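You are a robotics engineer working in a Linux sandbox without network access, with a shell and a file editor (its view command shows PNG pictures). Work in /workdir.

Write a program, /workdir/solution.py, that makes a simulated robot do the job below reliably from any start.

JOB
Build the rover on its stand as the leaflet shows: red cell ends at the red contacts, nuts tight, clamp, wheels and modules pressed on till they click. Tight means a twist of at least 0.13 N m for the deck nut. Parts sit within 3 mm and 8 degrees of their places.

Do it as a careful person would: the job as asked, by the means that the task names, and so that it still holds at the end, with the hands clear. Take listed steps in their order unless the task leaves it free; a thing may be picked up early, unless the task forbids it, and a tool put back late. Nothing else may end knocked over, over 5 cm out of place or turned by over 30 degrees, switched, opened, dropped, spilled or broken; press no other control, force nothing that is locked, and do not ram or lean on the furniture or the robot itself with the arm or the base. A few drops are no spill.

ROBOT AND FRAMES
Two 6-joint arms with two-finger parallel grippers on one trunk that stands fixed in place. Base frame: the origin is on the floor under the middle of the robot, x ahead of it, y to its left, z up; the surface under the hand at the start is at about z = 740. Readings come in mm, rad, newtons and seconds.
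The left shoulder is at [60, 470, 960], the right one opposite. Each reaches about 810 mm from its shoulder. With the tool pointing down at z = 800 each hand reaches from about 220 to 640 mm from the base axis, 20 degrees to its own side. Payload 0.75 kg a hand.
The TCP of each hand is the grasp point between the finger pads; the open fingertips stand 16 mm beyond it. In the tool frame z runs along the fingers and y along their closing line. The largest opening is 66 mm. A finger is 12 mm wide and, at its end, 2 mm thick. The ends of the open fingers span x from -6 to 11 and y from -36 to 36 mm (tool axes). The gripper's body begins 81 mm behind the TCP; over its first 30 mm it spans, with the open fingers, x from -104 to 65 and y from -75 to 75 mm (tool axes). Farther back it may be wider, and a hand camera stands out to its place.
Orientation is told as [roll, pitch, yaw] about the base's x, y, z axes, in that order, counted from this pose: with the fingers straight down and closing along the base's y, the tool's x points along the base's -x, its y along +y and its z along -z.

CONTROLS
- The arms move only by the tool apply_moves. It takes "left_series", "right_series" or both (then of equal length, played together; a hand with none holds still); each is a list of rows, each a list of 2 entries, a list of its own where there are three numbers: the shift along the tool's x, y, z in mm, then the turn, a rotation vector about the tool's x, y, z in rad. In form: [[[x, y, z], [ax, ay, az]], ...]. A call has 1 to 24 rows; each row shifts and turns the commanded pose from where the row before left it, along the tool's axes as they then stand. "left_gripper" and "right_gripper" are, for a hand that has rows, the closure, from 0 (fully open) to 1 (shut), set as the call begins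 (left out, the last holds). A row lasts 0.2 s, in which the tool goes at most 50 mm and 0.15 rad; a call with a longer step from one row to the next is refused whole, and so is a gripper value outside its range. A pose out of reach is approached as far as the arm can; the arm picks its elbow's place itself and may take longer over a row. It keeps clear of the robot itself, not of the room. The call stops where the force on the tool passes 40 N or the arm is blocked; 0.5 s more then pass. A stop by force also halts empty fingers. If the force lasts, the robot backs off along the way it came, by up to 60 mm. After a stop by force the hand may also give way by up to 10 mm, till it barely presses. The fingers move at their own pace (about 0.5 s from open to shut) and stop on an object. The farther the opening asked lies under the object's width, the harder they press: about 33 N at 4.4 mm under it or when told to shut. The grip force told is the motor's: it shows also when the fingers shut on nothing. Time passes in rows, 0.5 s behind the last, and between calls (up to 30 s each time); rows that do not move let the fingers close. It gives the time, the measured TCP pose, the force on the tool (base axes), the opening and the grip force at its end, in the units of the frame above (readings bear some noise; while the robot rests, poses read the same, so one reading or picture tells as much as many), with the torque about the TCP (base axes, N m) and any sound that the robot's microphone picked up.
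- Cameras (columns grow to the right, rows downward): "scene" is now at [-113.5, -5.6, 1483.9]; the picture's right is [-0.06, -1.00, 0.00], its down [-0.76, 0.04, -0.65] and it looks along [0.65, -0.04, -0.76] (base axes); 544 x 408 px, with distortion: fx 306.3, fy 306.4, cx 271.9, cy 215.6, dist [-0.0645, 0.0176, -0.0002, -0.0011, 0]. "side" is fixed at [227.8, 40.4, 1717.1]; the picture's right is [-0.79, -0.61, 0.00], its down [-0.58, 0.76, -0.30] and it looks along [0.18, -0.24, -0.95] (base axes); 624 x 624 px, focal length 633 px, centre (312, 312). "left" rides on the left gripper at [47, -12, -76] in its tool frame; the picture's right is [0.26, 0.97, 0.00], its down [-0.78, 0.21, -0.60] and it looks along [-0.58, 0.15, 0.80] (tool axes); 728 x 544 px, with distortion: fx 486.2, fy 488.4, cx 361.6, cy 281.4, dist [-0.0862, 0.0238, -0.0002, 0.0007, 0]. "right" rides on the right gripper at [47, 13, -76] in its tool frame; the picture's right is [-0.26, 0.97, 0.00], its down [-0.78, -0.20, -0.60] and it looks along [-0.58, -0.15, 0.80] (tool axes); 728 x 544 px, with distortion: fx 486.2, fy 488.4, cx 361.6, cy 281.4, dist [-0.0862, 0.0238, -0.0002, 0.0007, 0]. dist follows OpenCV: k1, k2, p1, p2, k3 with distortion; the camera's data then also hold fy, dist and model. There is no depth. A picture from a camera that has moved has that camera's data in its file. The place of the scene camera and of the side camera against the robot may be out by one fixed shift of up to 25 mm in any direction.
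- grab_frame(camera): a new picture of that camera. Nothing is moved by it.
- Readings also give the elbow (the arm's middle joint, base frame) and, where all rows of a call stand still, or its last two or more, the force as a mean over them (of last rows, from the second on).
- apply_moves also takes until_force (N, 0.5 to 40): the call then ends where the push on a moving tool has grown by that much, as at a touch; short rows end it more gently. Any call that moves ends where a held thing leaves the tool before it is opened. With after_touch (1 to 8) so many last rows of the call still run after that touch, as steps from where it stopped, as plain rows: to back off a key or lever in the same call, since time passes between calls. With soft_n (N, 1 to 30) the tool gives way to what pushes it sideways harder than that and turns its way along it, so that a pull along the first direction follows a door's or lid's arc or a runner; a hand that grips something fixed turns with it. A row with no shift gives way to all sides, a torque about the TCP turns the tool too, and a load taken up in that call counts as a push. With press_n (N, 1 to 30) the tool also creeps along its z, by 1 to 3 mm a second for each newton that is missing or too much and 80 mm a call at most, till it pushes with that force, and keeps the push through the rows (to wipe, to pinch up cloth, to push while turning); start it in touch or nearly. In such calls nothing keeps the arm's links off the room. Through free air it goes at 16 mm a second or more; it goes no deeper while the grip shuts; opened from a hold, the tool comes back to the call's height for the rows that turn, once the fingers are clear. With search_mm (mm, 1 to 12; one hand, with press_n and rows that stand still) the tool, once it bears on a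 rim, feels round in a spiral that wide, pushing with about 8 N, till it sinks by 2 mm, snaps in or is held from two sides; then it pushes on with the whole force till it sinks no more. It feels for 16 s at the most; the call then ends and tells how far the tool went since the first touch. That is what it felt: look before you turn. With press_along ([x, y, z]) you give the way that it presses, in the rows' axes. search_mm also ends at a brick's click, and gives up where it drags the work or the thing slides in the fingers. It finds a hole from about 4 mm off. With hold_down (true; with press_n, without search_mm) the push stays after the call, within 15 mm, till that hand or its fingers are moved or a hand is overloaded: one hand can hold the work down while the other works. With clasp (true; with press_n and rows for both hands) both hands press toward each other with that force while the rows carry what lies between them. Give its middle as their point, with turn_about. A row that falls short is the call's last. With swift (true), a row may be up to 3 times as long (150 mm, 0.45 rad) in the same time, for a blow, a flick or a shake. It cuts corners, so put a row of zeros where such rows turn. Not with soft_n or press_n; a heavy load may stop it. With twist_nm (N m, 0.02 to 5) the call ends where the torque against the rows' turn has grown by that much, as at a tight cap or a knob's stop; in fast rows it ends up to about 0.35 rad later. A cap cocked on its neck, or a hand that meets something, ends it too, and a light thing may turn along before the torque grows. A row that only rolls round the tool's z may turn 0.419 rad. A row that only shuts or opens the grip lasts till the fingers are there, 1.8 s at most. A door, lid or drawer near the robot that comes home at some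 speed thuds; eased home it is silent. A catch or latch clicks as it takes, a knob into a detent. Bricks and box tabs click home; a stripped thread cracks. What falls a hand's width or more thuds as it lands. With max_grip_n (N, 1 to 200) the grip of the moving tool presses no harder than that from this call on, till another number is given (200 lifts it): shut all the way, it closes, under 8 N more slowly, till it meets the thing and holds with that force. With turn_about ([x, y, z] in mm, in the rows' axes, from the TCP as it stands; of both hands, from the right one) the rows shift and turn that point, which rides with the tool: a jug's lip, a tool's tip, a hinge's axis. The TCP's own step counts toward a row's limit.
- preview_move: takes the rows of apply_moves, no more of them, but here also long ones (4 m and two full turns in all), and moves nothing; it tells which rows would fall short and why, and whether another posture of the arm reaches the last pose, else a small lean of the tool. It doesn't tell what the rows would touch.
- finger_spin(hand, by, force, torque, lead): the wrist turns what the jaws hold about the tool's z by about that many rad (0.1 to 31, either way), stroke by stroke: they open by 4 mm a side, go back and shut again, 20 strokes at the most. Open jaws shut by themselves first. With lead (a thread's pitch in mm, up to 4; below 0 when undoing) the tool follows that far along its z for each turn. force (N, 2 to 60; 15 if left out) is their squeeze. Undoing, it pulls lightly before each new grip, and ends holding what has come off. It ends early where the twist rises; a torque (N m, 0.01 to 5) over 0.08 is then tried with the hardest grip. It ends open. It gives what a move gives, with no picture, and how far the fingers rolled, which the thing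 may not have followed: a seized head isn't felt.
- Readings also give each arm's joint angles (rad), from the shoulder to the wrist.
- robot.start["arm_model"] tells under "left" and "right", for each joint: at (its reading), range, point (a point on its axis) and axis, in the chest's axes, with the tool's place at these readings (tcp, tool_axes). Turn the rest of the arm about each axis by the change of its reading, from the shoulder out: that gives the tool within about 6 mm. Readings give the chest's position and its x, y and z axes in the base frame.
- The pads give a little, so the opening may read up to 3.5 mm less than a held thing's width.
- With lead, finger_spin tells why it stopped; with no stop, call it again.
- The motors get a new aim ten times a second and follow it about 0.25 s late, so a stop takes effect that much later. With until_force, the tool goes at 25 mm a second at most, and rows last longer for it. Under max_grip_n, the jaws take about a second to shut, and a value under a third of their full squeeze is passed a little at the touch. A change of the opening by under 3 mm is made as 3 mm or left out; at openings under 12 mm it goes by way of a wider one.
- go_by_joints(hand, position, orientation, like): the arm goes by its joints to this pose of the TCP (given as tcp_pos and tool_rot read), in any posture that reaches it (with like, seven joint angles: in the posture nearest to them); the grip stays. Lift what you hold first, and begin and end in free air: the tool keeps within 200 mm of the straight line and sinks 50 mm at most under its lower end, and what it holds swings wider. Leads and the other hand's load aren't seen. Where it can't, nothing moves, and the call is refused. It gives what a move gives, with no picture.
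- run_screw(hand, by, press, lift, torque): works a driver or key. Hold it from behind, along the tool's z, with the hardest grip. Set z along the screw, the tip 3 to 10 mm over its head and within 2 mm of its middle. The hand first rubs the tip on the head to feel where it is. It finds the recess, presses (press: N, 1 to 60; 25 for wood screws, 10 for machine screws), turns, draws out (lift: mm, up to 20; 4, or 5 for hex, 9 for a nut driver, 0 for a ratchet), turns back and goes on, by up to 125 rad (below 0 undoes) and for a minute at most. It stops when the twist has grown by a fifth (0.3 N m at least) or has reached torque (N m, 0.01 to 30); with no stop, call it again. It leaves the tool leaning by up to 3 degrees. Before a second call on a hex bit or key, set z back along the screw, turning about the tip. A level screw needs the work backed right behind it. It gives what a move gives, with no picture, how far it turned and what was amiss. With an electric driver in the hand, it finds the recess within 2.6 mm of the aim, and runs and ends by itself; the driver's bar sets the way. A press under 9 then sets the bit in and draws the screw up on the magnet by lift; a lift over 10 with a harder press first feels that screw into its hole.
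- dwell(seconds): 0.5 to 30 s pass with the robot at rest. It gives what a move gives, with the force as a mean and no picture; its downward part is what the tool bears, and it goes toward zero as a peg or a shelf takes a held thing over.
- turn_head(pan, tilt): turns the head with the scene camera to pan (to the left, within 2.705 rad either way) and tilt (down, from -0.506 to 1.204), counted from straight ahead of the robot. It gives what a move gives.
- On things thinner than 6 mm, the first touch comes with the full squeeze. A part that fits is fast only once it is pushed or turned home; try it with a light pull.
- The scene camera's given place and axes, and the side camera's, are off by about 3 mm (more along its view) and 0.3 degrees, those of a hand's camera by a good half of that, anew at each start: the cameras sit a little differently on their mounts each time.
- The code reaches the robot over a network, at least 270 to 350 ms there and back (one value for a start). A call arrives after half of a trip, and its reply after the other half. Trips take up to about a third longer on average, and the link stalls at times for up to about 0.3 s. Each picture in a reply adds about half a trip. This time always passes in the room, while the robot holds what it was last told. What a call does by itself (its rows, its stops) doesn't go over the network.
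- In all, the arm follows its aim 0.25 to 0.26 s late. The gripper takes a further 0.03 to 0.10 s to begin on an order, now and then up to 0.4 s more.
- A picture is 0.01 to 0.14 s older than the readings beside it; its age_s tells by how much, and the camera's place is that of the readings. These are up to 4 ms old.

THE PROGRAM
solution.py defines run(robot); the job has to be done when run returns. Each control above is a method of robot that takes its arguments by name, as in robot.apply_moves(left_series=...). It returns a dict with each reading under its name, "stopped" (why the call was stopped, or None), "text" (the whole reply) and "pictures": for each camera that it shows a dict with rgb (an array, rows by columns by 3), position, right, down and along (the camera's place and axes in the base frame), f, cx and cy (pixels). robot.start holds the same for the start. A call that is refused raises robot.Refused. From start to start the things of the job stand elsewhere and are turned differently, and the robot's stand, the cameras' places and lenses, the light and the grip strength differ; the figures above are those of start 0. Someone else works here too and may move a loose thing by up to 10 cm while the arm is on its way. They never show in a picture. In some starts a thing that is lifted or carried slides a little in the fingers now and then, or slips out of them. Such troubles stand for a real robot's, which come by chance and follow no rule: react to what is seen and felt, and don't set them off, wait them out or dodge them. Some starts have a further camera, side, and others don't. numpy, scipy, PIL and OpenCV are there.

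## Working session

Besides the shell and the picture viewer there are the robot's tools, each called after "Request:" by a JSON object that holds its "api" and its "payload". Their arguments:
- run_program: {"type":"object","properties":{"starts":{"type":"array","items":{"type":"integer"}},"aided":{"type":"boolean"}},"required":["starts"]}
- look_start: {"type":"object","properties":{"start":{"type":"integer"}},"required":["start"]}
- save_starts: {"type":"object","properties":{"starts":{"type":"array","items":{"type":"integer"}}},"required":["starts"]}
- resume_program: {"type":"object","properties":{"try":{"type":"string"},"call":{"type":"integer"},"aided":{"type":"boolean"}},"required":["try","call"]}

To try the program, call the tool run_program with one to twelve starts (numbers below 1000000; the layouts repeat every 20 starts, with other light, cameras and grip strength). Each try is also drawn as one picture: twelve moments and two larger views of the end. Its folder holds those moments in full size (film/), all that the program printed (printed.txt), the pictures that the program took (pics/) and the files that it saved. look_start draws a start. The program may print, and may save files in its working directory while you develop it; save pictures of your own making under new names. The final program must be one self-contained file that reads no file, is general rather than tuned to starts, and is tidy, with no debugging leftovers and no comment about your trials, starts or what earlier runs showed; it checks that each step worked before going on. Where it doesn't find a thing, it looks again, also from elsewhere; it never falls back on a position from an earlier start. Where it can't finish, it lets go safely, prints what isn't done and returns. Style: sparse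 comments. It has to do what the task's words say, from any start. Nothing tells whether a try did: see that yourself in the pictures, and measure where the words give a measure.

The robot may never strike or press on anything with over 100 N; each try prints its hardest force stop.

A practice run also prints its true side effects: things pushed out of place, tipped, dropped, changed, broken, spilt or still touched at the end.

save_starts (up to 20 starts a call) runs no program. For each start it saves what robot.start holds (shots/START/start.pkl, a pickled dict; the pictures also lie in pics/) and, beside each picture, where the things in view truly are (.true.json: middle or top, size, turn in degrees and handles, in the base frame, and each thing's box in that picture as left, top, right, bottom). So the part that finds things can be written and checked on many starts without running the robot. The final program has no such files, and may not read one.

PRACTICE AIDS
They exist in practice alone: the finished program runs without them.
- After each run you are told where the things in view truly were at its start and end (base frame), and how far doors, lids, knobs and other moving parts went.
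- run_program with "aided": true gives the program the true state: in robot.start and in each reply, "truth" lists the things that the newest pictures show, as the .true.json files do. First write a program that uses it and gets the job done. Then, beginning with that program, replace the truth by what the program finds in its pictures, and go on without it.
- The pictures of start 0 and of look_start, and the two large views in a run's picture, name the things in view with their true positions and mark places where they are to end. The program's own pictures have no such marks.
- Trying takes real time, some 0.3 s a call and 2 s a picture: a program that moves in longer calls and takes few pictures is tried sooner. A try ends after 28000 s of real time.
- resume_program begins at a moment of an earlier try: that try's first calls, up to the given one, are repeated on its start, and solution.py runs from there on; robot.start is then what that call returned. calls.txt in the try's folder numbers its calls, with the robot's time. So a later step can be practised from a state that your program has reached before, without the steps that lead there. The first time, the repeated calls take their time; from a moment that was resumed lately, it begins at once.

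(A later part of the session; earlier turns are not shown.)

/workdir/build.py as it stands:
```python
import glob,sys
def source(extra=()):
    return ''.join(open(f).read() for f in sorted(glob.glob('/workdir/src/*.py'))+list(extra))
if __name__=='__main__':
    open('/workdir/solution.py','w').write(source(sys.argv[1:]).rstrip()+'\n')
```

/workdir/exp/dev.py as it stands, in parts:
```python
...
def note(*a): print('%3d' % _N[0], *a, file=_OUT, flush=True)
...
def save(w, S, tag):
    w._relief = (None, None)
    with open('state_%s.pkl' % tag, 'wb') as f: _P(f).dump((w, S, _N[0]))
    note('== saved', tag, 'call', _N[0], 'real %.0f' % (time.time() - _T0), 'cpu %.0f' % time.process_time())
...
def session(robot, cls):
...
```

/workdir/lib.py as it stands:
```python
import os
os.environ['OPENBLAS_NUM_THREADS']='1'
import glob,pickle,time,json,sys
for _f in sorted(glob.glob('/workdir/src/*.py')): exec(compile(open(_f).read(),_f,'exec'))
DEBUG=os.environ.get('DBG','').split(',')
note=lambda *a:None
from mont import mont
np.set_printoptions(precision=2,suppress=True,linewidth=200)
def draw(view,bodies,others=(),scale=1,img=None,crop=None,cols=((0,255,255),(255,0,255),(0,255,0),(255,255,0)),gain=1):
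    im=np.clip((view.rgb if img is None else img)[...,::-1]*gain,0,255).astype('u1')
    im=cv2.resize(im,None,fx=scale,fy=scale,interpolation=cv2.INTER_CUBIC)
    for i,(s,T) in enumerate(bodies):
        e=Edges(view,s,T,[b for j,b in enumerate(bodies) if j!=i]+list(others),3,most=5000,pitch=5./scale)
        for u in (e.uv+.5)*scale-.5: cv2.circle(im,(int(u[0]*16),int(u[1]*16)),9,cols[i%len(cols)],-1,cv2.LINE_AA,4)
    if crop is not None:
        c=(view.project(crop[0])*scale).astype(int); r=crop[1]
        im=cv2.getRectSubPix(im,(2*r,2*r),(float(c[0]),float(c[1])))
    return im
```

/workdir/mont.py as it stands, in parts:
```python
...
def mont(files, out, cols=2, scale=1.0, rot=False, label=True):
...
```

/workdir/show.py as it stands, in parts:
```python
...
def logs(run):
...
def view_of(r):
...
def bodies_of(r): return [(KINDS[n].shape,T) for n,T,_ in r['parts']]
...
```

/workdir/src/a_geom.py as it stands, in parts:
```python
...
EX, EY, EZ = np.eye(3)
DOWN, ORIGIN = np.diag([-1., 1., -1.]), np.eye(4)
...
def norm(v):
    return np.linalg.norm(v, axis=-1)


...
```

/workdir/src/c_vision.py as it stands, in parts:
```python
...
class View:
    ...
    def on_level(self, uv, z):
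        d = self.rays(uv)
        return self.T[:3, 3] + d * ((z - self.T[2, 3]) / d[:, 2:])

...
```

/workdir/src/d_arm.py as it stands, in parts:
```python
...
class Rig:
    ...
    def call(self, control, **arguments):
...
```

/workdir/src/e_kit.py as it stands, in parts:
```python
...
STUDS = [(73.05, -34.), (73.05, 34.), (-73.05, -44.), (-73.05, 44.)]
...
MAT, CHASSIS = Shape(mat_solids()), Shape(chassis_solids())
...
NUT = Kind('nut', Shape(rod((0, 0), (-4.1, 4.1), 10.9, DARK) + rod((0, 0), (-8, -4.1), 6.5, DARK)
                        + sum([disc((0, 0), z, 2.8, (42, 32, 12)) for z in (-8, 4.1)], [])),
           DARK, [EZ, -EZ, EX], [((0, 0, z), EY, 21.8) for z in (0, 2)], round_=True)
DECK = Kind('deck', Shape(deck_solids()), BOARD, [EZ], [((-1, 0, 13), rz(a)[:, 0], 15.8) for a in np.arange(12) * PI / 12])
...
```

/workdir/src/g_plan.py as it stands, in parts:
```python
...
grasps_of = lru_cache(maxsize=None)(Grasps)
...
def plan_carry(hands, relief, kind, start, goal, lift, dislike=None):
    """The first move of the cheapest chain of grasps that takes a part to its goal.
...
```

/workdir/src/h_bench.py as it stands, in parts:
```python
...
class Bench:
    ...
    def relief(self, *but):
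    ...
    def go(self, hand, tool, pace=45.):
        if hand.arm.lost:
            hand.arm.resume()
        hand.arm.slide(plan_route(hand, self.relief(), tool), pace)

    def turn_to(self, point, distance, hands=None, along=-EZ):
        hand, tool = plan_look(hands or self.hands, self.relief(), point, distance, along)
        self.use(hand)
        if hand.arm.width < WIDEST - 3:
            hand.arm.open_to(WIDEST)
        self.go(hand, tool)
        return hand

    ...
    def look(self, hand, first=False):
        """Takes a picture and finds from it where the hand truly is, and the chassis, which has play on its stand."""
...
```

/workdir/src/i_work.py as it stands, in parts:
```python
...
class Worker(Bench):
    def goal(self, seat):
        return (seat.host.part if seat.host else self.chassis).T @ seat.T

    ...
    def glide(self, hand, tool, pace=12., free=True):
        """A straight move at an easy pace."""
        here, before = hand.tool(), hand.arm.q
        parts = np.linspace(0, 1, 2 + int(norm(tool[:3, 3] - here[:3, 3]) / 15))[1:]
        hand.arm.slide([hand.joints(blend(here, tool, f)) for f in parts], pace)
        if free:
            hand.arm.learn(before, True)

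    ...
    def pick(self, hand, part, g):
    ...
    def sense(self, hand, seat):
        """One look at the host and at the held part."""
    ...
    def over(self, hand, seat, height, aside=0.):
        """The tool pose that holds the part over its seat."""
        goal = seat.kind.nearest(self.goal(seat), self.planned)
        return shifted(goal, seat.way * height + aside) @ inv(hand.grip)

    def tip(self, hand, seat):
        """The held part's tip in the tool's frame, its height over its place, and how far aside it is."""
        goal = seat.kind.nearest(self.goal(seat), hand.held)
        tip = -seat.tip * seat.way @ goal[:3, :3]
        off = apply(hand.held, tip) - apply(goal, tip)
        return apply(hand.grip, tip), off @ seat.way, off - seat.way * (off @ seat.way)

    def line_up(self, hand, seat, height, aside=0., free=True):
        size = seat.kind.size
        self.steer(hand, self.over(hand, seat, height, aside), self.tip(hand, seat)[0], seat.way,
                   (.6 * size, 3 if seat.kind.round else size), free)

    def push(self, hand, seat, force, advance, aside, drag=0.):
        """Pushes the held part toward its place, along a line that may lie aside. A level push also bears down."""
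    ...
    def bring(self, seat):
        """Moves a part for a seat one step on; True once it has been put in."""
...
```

View /workdir/tmp/m.png

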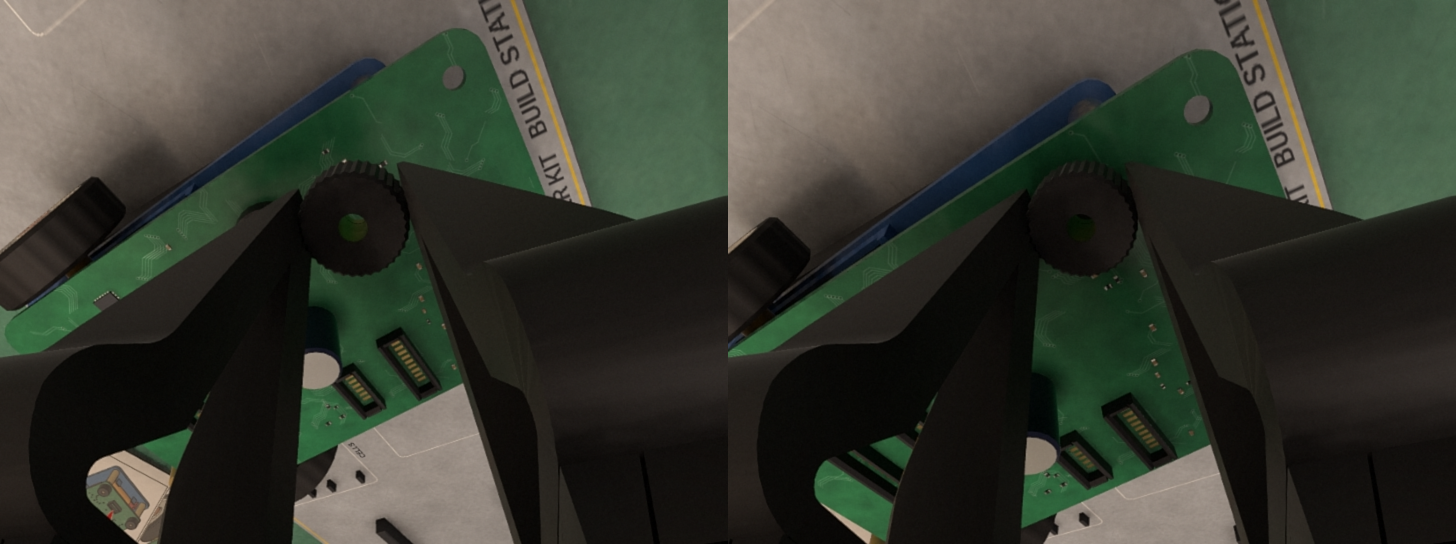

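```bash
cd /workdir; sed -n 464,474p runs/021_start9/calls.txt; ls runs/020_start9/film runs/021_start9/pics| tr '\n' ' ' | cut -c1-900; python3 - <<'E'
import cv2,glob,numpy as np
fs=sorted(glob.glob('/workdir/runs/021_start9/film/*'))[7:11]+sorted(glob.glob('/workdir/runs/020_start9/film/*'))[10:12]
ims=[cv2.imread(f) for f in fs]; print(ims[0].shape)
h,w=ims[0].shape[:2]
ims=[cv2.resize(i[int(h*.38):int(h*.68),int(w*.35):int(w*.72)],(440,270),interpolation=cv2.INTER_CUBIC) for i in ims]
cv2.imwrite('/workdir/tmp/m.png',np.vstack([np.hstack(ims[:3]),np.hstack(ims[3:])]))
E
```

```text
464 740.7 s apply_moves
465 742.8 s apply_moves
466 744.0 s apply_moves
467 744.4 s grab_frame
468 749.5 s apply_moves
469 751.6 s apply_moves
470 751.9 s grab_frame
471 754.6 s apply_moves
472 754.9 s grab_frame
473 757.7 s apply_moves
474 758.9 s apply_moves
runs/020_start9/film: 00_0s.png 01_26s.png 02_63s.png 03_109s.png 04_138s.png 05_193s.png 06_239s.png 07_327s.png 08_413s.png 09_510s.png 10_699s.png 11_745s.png  runs/021_start9/pics: 518_left.json 518_left.png 522_right.json 522_right.png 524_right.json 524_right.png 533_right.json 533_right.png 536_right.json 536_right.png 547_right.json 547_right.png 549_right.json 549_right.png 552_right.json 552_right.png 
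(400, 640, 3)
```

View /workdir/tmp/m.png

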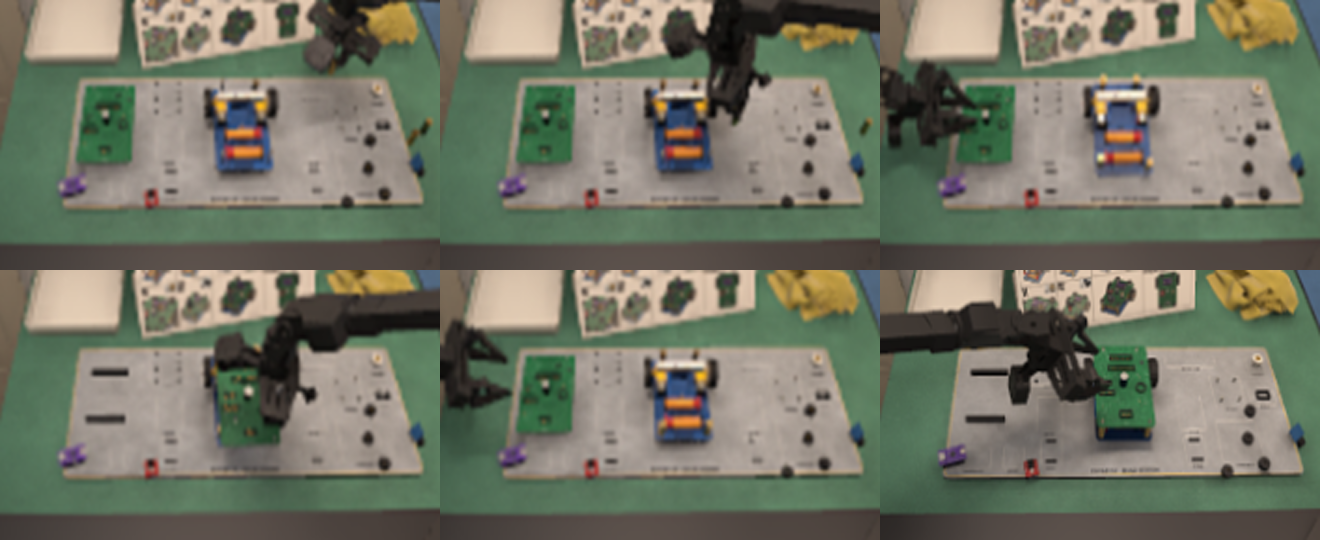

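```bash
cd /workdir; diff <(head -141 runs/019_start9/calls.txt) <(head -141 runs/020_start9/calls.txt) | head -8; echo ---; diff <(head -467 runs/020_start9/calls.txt) <(head -467 runs/021_start9/calls.txt) | head -12;  python3 - <<'E'
from show import *
L=logs('020_start9'); print([(c,r['hand'][0]) for c,r in L.items()][-12:])
E
./py show.py 020_start9 448 182 219 467 -c 2
```

```text
---
400,413c400,413
< 400 638.4 s apply_moves
< 401 638.7 s grab_frame
< 402 641.2 s apply_moves
< 403 641.7 s grab_frame
< 404 643.7 s apply_moves
< 405 645.0 s apply_moves
< 406 646.5 s apply_moves
< 407 647.7 s apply_moves
< 408 649.0 s apply_moves
< 409 650.1 s apply_moves
< 410 651.2 s apply_moves
[(401, 'r'), (403, 'r'), (415, 'r'), (418, 'r'), (429, 'r'), (434, 'r'), (437, 'l'), (439, 'l'), (448, 'l'), (451, 'l'), (462, 'l'), (467, 'l')]
```

View /workdir/tmp/m.png

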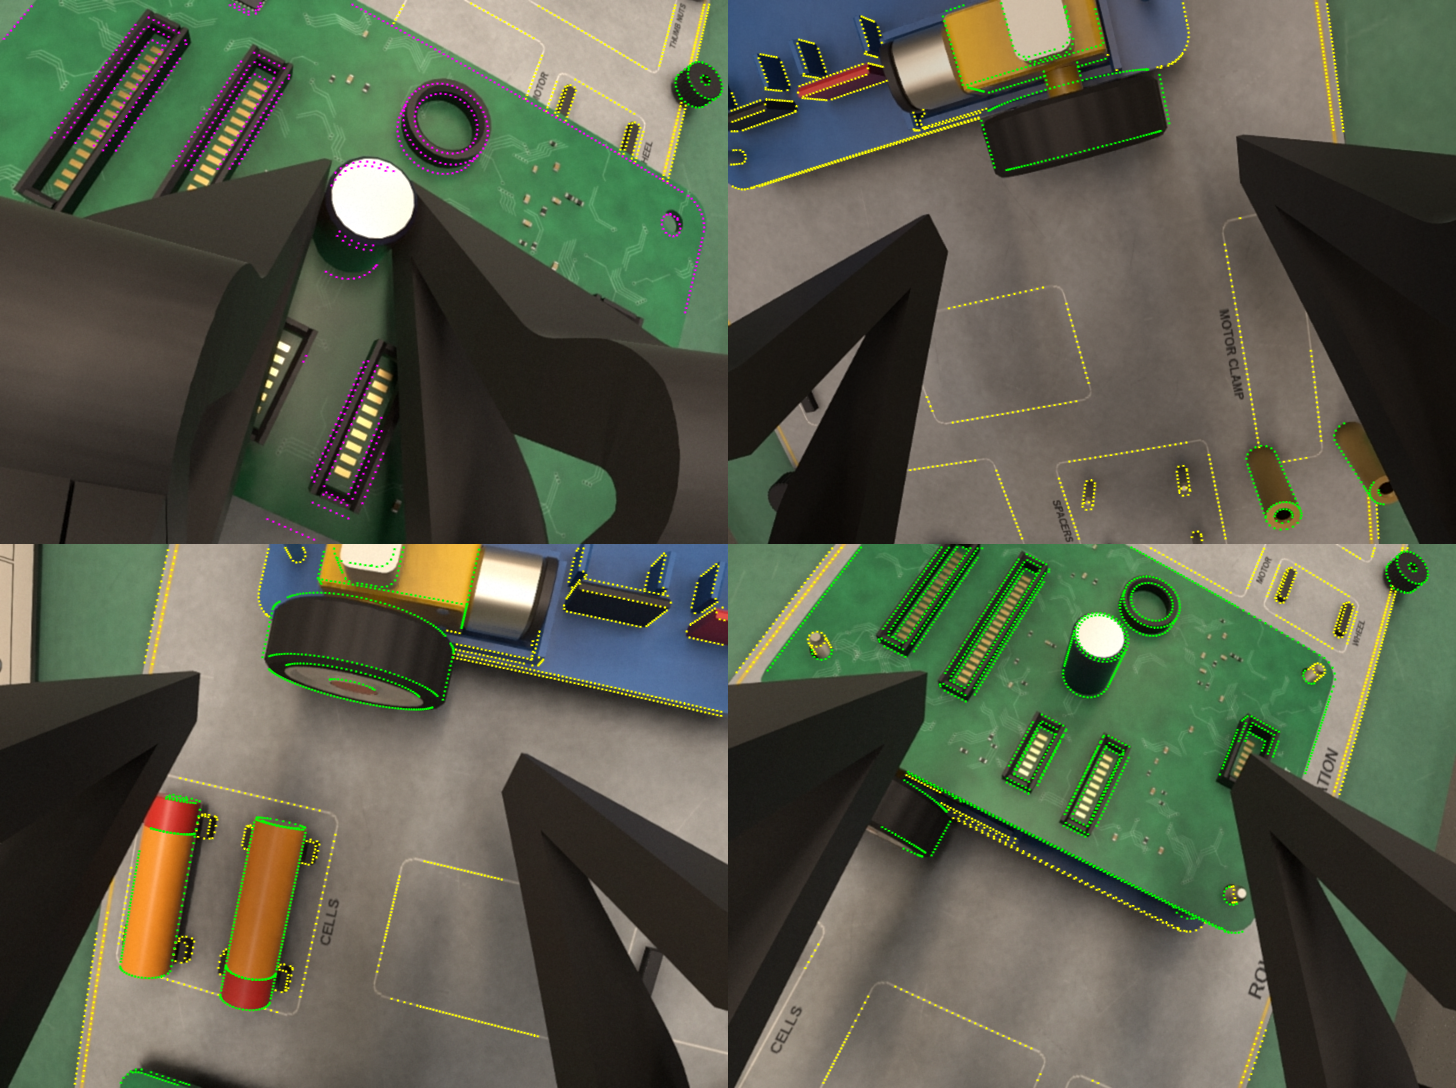

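```bash
cd /workdir; cat > exp/r3.py <<'E'
def truths(w, hand, name='nut'):
    load, hand.load = hand.load, None; w.look(hand); hand.load = load
    return [(t['centre'], t['yaw'], t['tilt']) for t in w.rig.robot.truth or [] if name in t['name'] and t['centre'][2] > 790]
def run(robot):
    try:
        w, S, cfg = session(robot, Worker)
        for i in (10, 11): w.bring(S[i])
        for p, along in (((23, 275, 0), (0, 0, -1)), ((23, 275, 0), (.5, -.5, -1)), ((-30, 45, 10), (.1, -1, -.35)), ((-40, 0, 10), (1, 0, -.3)), ((-20, -45, 10), (.1, 1, -.35))):
            w.look(w.turn_to(np.array(p, float), 200, along=np.array(along, float)))
        G = grasps_of(NUT)
        k = np.flatnonzero(G.poses[:, 2, 2] < -.999)
        for name in ('poses', 'pinch', 'width', 'cost'): setattr(G, name, getattr(G, name)[k])
        G.poses[:, :2, 3] = 0
        seat = S[12]; goal = w.goal(seat)
        part = min([p for p in w.parts if p.kind is NUT], key=lambda p: norm(p.T[:3, 3] - goal[:3, 3]))
        hand, g, part.T, place, final = plan_carry(w.hands, w.relief(part), NUT, part.T, goal, EZ * 30)
        w.pick(hand, part, g); w.planned = place
        w.go(hand, w.over(hand, seat, seat.entry + 24), 35.); w.sense(hand, seat)
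        w.glide(hand, w.over(hand, seat, seat.entry + 10)); w.line_up(hand, seat, seat.entry + 6.5); w.sense(hand, seat)
        for h in (4, 2, 0.5, -1):
            w.line_up(hand, seat, seat.entry + h, free=h > 1); note('in', w.tip(hand, seat)[1:], hand.arm.force)
        for f in (0, 0, 2, 2, 3): w.push(hand, seat, f, 1., np.zeros(3))
        w.sense(hand, seat); note(truths(w, hand))
        save(w, S, 'n')
        for k in range(9):
            r = w.rig.call('finger_spin', hand=hand.arm.name, by=7., lead=.8, force=12, torque=.16)
            note([l for l in r['text'].splitlines() if not l.startswith(('left', 'right', 'chest', 'head'))], w.tip(hand, seat)[1:], r['right_moment'])
            note(truths(w, hand))
            if r['stopped']: break
    except Exception: note(traceback.format_exc())
E
echo '{"resume":["020_start9","9"]}' > exp/cfg.json; python3 build.py exp/dev.py exp/r3.py
```

```text
(no output)
```

Request:
{"api": "resume_program", "payload": {"try": "020_start9", "call": 398, "aided": true}}

```text
start 9: the program ran to its end; ended at 830 s after 110 calls; force stops 0; side effects: none; picture: runs/022_start9/film.png
truly, at the start (base frame, mm): gear motor middle [396.0, 9.0, 759.0], turned 167.0 degrees; rover cell middle [476.0, 10.0, 757.0], turned 13.0 degrees; gear motor middle [396.0, -289.0, 759.0], turned 13.0 degrees; rover cell middle [516.0, 10.0, 757.0], turned -167.0 degrees; deck spacer middle [535.0, -352.0, 765.0], turned -50.0 degrees; deck spacer middle [421.0, -536.0, 757.0], turned 98.0 degrees; deck spacer middle [497.0, -356.0, 765.0], turned -162.0 degrees; deck spacer middle [398.0, -500.0, 757.0], turned -52.0 degrees; rover deck middle [433.0, 135.0, 772.0], turned -90.0 degrees; rover wheel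 middle [322.0, 2.0, 774.0], turned 69.0 degrees; rover wheel middle [322.0, -282.0, 774.0], turned 114.0 degrees; motor clamp middle [516.0, -281.0, 753.0], turned -49.0 degrees; deck nut middle [338.0, -389.0, 754.0], turned 6.0 degrees; deck nut middle [393.0, -408.0, 754.0], turned -38.0 degrees; deck nut middle [277.0, -333.0, 754.0], turned 11.0 degrees; deck nut middle [290.0, -409.0, 754.0], turned 85.0 degrees
truly, at the end (base frame, mm): gear motor middle [440.0, -91.0, 783.0], turned 90.0 degrees; rover cell middle [391.0, -140.0, 781.0], turned 179.0 degrees; gear motor middle [439.0, -189.0, 783.0], turned 90.0 degrees; rover cell middle [354.0, -139.0, 781.0], turned -1.0 degrees; deck spacer middle [485.0, -106.0, 789.0], turned -7.0 degrees; deck spacer middle [339.0, -95.0, 789.0], turned 23.0 degrees; deck spacer middle [484.0, -174.0, 789.0], turned -132.0 degrees; deck spacer middle [338.0, -183.0, 789.0], turned 158.0 degrees; rover deck middle [411.0, -140.0, 818.0], turned -90.0 degrees; rover wheel middle [456.0, -74.0, 783.0], turned 174.0 degrees; rover wheel middle [455.0, -208.0, 782.0], turned 41.0 degrees; motor clamp middle [455.0, -140.0, 799.0], turned 90.0 degrees; deck nut middle [338.0, -389.0, 754.0], turned 6.0 degrees; deck nut middle [509.0, -176.0, 754.0], turned 83.0 degrees; deck nut middle [277.0, -333.0, 754.0], turned 11.0 degrees; deck nut middle [290.0, -409.0, 754.0], turned 85.0 degrees
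```

```bash
cd /workdir; cat > o.sh <<'E'
#!/bin/sh
# o.sh RUN [extra grep -v patterns]
r=$1; shift
cat /workdir/runs/$r*/out.txt | grep -v -e review -e sides -e "   look" "$@" | sed 's/np.float64//g; s/array//g; s/  */ /g' | cut -c1-${W:-200}
E
chmod +x o.sh; ./o.sh 022 | tail -42
```

```text
427 load 12 0.46 0.62 [ 0.15 -0.11 0.08 -0.03 -1.12 -0.01] [ -0.13 -0.18 0.14 -0.51 -37.53 -0.18]
427 seated True ((-0.690649011046947), ([-0.18, 1.39, 0. ]))
432 inspect (62, (0.28), ([-0.19, -0.53, 0.04, 2.65, -0.67, 0. ])) (61, (0.29), ([ 0.2 , -1.22, 0.56, -29.67, -21.6 , -0.36]))
432 FAILED spacer
432 plan deck left True ((1.2048713726001967), 0) [ 0.2 -0.74 -0.64] [ 0.2 -0.74 -0.64] [ 0.26 0.12 60.1 ] [-2.74 6.49 14.33]
443 at grasp [-0.09 0.56 0.4 -0. -0. -0.01] [-2.4 1.1 0.3]
444 width 14.7 15.8
447 load 776 0.54 0.58 [ 0.94 0.51 0.4 -0.41 4.96 -3.01] [ 1.15 0.52 0.51 -0.95 -0.71 -3.14]
450 load 778 0.54 0.58 [ 0.95 0.5 0.36 -0.28 5.24 -2.98] [ 1.16 0.5 0.46 -0.73 -0.47 -3.16]
451 in 12.5 11.71 [0.26 0.18 0. ] [-2.3 2.6 2. ]
452 in 10.2 10.21 [-0.22 -0.01 0. ] [-2.3 3.1 1.2]
453 in 8.0 7.19 [-0.18 -0.37 0. ] [-3. 4. 0.8]
454 in 5.5 5.40 [-0.1 -0.56 0. ] [-3.4 4.2 0.2]
455 push 0.0 3.98 [ 0.05 -0.74 0. ] [ 1.1 -1.7 -0.8]
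456 push 0.0 2.76 [ 0.4 -0.57 0. ] [-3.3 4.1 0.4]
457 push 0.0 1.08 [-0.19 -0.49 0. ] [-3.1 3.5 1. ]
458 push 0.0 0.58 [-0.37 -0.73 0. ] [-2.7 3.3 1.5]
459 push 2.0 0.77 [ 0.09 -1.59 0. ] [-4.5 5.2 4.5]
460 push 4.0 0.81 [ 0.04 -1.39 0. ] [ 4.4 -5.2 3.6]
461 load 765 0.54 0.58 [ 0.95 0.51 0.37 -0.24 5.2 -3.58] [ 1.18 0.51 0.47 -0.6 -1.15 -3.98]
461 seated True ((0.24233953558460541), ([-0.32, -0.19, 0. ]))
466 inspect (900, (0.56), ([ 0.16, -0.38, 0.36, -3.65, -0.85, 2.94])) (900, (0.56), ([ 0.15, -0.38, 0.39, -3.59, -0.81, 2.89]))
466 DONE deck
488 at grasp [-0.5 0.72 -0.87 -0.01 -0.01 -0. ] [-0.5 0.2 -0.5]
489 width 20.5 21.8
492 load 59 0.42 0.43 [-1.28 0.05 -0.56 0.03 -1.14 0. ] [-1.33 0.03 -0.68 0.05 17.02 -0. ]
495 load 58 0.25 0.32 [-1.18 -0.05 -0.63 -0.01 -1.19 -0. ] [-1.26 0.03 -1.07 -1.32 51.98 0.02]
496 in ((10.586411625570918), ([-0.71, 0.19, 0. ])) [0.2 0.3 1.8]
497 in ((7.235879043814947), ([-1.13, -0.02, 0. ])) [0.3 1. 1.8]
498 in ((7.26666545003512), ([-0.08, -0.47, 0. ])) [-4.6 -3. 0.1]
499 in ((6.122190676214643), ([-0.08, -0.15, 0. ])) [-3. -2.8 2.3]
500 push 0.0 12.02 [1.8 0.39 0. ] [ 3.7 3.1 -1.5]
501 push 0.0 9.76 [-0.98 -2.08 0. ] [-5. -2.7 1. ]
502 push 2.0 9.82 [-1.11 -1.02 0. ] [ 2.5 1.8 -0.6]
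503 push 2.0 9.85 [ 0.01 -1. 0. ] [ 4.5 2.6 -0.1]
504 push 3.0 8.41 [-0.53 -1.25 0. ] [ 4.6 3.4 -0.9]
505 load 59 0.27 0.35 [-1.32 0.03 -0.76 0.11 -2.51 0. ] [-1.43 0.01 -1.24 -0.47 78.16 0. ]
506 [([484.0, -177.0, 823.0], -39.0, 1)]
506 == saved n call 506 real 235 cpu 13
507 >> finger_spin the grip shut on nothing []
507 ['t: 829.3', 'fingers rolled: 4.363', 'strokes: 2', 'stopped: the grip shut on nothing'] ((7.638417097412194), ([ 1.23, -2.99, 0. ])) [-0.01, 0.11, 0.0]
508 []
```

```bash
cd /workdir; grep "  look" runs/022_start9/out.txt | tail -13;  ./py show.py 022_start9 495 505 -z 3 -r 270 -n -c 4 -g 2
```

```text
466     look 564 0.85 181 0.18 [ 0.26  0.12  0.   -0.    0.   -3.67]
468     look 900 0.74 0 0.00 [ 0.26  0.12  0.   -0.    0.   -3.67]
470     look 739 0.73 118 0.39 [ 0.16  0.29  0.   -0.   -0.   -3.62]
472     look 644 0.82 683 0.37 [ 0.26  0.36  0.   -0.   -0.   -5.66]
475     look 716 0.60 332 0.37 [ 0.22  0.11  0.   -0.   -0.   -4.85]
477     look 337 0.85 455 0.37 [ 0.41 -0.16  0.   -0.   -0.   -4.6 ]
479     look 900 0.79 133 0.34 [ 0.4  -0.32  0.   -0.   -0.   -3.42]
481     look 893 0.80 0 0.00 [ 0.4  -0.32  0.   -0.   -0.   -3.42]
492     look 428 0.77 242 0.43 [ 0.06 -0.74  0.   -0.   -0.   -3.34]
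495     look 355 0.80 127 0.30 [-0.16 -0.99  0.   -0.   -0.   -4.51]
505     look 352 0.78 116 0.27 [ 0.33 -0.97  0.   -0.   -0.   -1.55]
506     look 354 0.79 133 0.22 [ 0.38 -0.96  0.   -0.   -0.   -2.05]
508     look 170 0.89 8 0.10 [ 0.38 -0.96  0.   -0.   -0.   -2.05]
```

View /workdir/tmp/m.png

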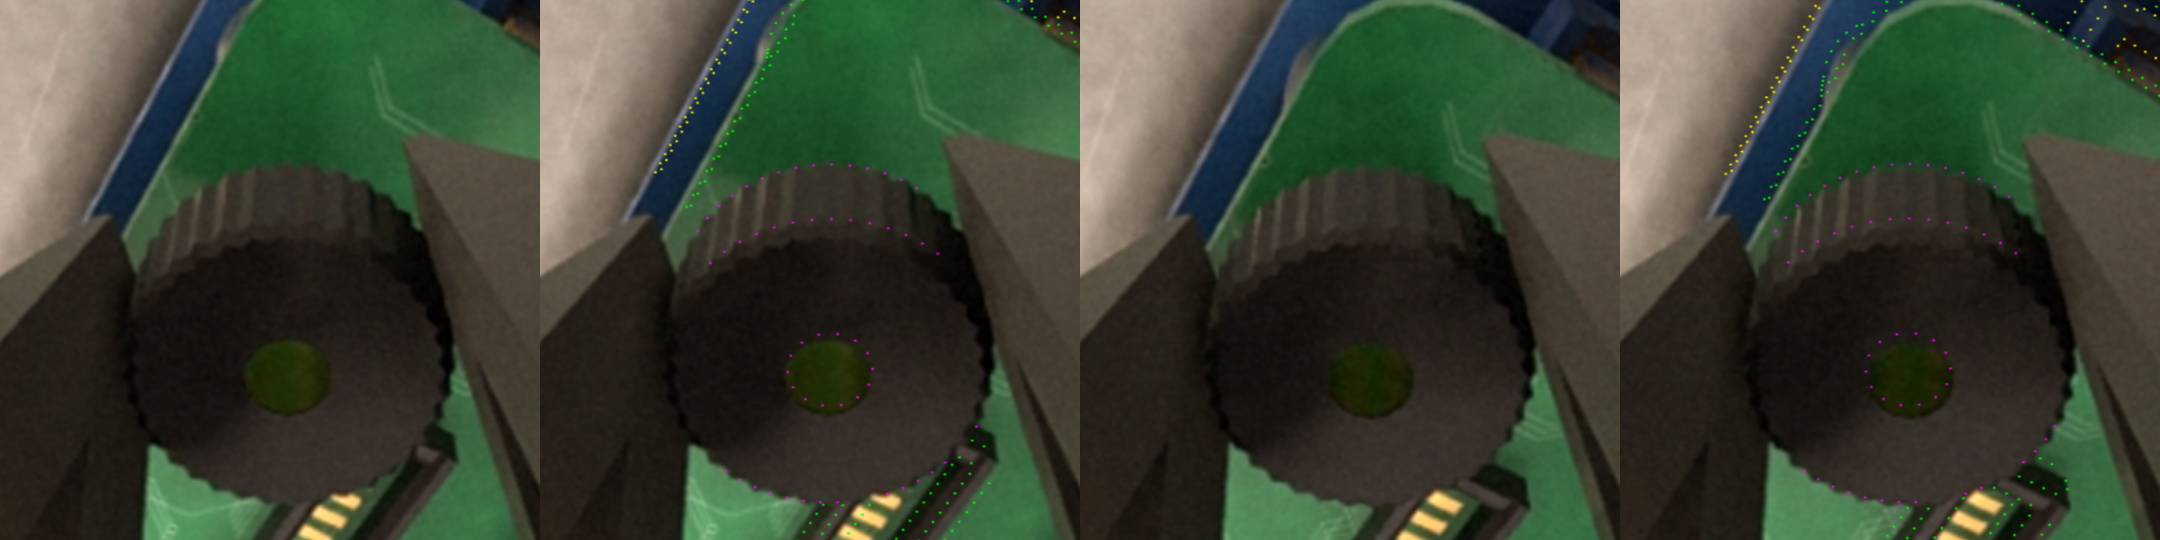

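```bash
cd /workdir; ./py show.py 022_start9 468 472 475 477 -c 2 -g 1.5
```

```text
(no output)
```

View /workdir/tmp/m.png

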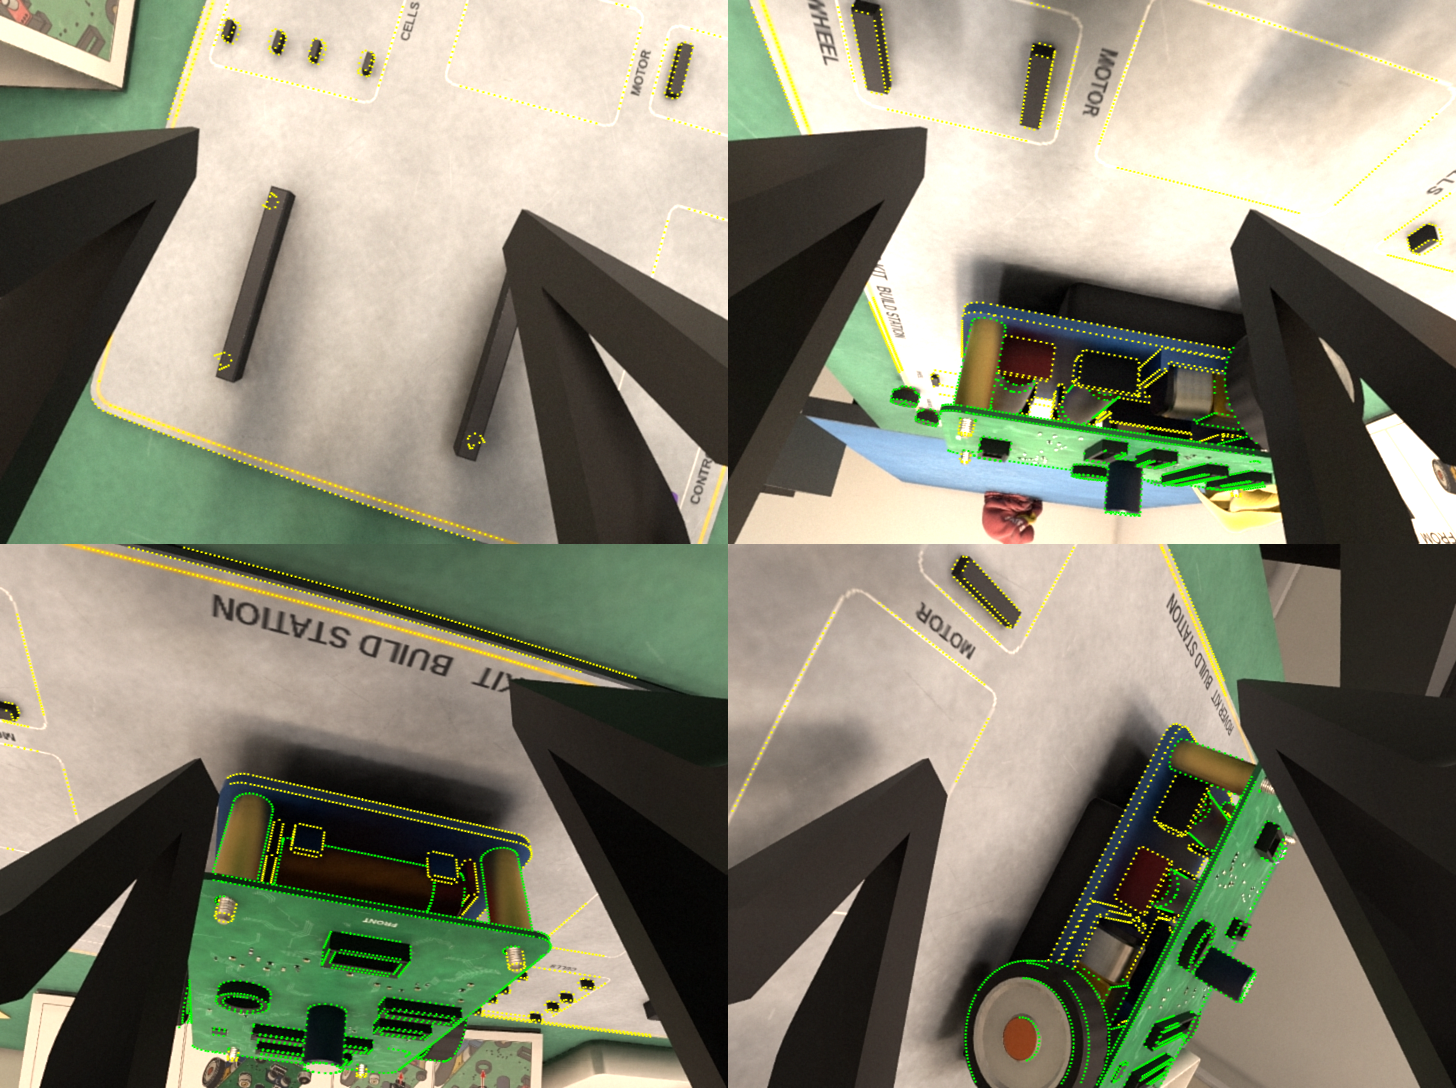

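```bash
cd /workdir; cat cal.py | head -60; cat > tmp/a.py <<'E'
from show import *
L=logs('022_start9')
v=view_of(L[468])
print(v.on_level(np.array([[271,186],[291,191],[218,375],[238,381],[455,453],[474,460]]),12.2))
v=view_of(L[472]); print(v.on_level(np.array([[1072-728,285],[1230-728,308],[1062-728,305]]),0))
v=view_of(L[477]); print(v.on_level(np.array([[1093-728,800-544],[1030-728,950-544]]),0))
ims=[]
for c,k in ((475,2),(475,3),(472,3),(466,3)):
    r=L[c]; v=view_of(r); B=[(MAT,ORIGIN),(CHASSIS,r['chassis'])]+[b for b in bodies_of(r) if b[0] is DECK.shape]
    ims.append(draw(v,B,scale=7,img=v.raw,crop=(np.array([*STUDS[k],63]),170),gain=1))
mont(ims,'/workdir/tmp/m.png',4,1)
E
./py tmp/a.py
```

```text
from show import *
from ba import P as PP, arrays, sens
_L={}
def session_views(run):
    if run not in _L:
        L=logs(run); _L[run]=[(c,r) for c,r in L.items() if r['parts']]
    return _L[run]
def close(run,Pt,far=175,n=8):
    out=[]
    for c,r in session_views(run):
        X=apply(inv(r['T']),Pt)
        if norm(X)<far and X[2]>0 and abs(X[0])/X[2]<.45 and abs(X[1])/X[2]<.35: out.append((norm(X),c,r))
    out.sort(key=lambda o:o[0]); V=[]
    for d,c,r in out[:n]: v=view_of(r); v.r=r; V.append(v)
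    return V
def inst(run,kind):
    r=session_views(run)[-1][1]; c=[(T,close(run,T[:3,3],n=10)) for n,T,_ in r['parts'] if n==kind.name]
    return max(c,key=lambda a:len(a[1]))
def zoom(v,Pt,half=25,size=400,bodies=(),others=(),gam=.8):
    Pt=np.array(Pt,float); s=size/(2*half*v.focal[0]/apply(inv(v.T),Pt)[2]); c=v.project(Pt)
    M=np.array([[s,0,size/2-s*c[0]],[0,s,size/2-s*c[1]]])
    im=cv2.warpAffine((255*(v.raw[...,::-1]/255.)**gam).astype('u1'),M,(size,size),flags=cv2.INTER_CUBIC)
    dot=lambda u:tuple((16*(M@[*u,1])).astype(int))
    for i,(sh,T) in enumerate(bodies):
        for u in Edges(v,sh,T,[b for j,b in enumerate(bodies) if j!=i]+list(others)+[(TABLE,ORIGIN)],3,most=5000,pitch=2).uv: cv2.circle(im,dot(u),12,((0,255,255),(255,0,255),(0,255,0))[i%3],-1,cv2.LINE_AA,4)
    return im
def adjust(fn,p,I,bevel=0.,fixed=(),sched=((6,2),(5,1.5),(4,1),(4,.8)),others=None,verbose=True,upright=False):
    """I: list of [T,views]; cameras get a small freedom each"""
    names=[n for n in p if n not in fixed]; m=len(names)
    for reach,width in sched:
        S=Shape(fn(PP(p)),bevel=bevel); dc,dA=sens(fn,p,names); data=[]
        for T,vs in I:
            Js,Ks,O,M=[],[],[],[]
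            for v in vs:
                B=[b for b in bodies_of(v.r) if norm(b[1][:3,3]-T[:3,3])>4]+[(TABLE,ORIGIN),(STAND,ORIGIN),(MAT,ORIGIN)] if others is None else others(v)
                e=Edges(v,S,T,B,reach,most=2500,pitch=2)
                u=np.einsum('nji,nj->ni',S.axes[e.owner],e.points-S.centre[e.owner])/np.maximum(S.half[e.owner],1e-6)
                dP=dc[:,e.owner]+np.einsum('mnij,nj->mni',dA[:,e.owner],u)
                Js.append(e.J); Ks.append(np.einsum('mni,ni->nm',dP,e.J[:,:3])); O.append(e.offset); M.append(e.merit)
            data.append([np.vstack(x) for x in (Js,Ks,O,M)]+[np.zeros(6)])
        dp=np.zeros(m); pc=np.diag([1,1,1,3e3,3e3,3e3])
        for it in range(5):
            H=np.eye(m)*10; g=np.zeros(m); keep=[]; tot=[];res=[]
            for J,K,O,M,d in data:
                miss=O-(J@d+K@dp)[:,None]; like=M/(1+(miss/width)**2/2)**2; b=like.argmax(1)[:,None]
                w=np.take_along_axis(like,b,1)[:,0]; y=np.take_along_axis(O,b,1)[:,0]; tot.append(w); res.append(np.take_along_axis(miss,b,1)[w>.3,0])
                A=np.linalg.inv(J.T@(J*w[:,None])+pc); B=K.T@(J*w[:,None]); a=J.T@(w*y)
                H+=K.T@(K*w[:,None])-B@A@B.T; g+=K.T@(w*y)-B@A@a; keep.append((A,B,a))
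            dp=np.linalg.solve(H,g)
            for D,(A,B,a) in zip(data,keep): D[4]=A@(a-B.T@dp)
        for n,x in zip(names,dp): p[n]+=x
        for i,D in zip(I,data): i[0]=i[0]@step(D[4])
    sd=np.sqrt(np.diag(np.linalg.inv(H)))
    print('bevel %.1f share %.3f rms %.2f:'%(bevel,np.concatenate(tot).mean(),np.concatenate(res).std()),', '.join(f"{n}={p[n]:.2f}"+('?' if s>.06 else '') for n,s in zip(names,sd)),*[i[0][:3,3] for i in I])
    return p
pm=around
[[ 74.68 235.87  12.2 ]
 [ 66.21 235.62  12.2 ]
 [ 73.67 314.32  12.2 ]
 [ 65.03 314.02  12.2 ]
 [-24.58 314.44  12.2 ]
 [-32.28 314.82  12.2 ]]
[[-41.81  44.5    0.  ]
 [ 26.13  52.16   0.  ]
 [-42.24  23.33   0.  ]]
[[-40.74 -46.18   0.  ]
 [ 29.98 -35.96   0.  ]]
```

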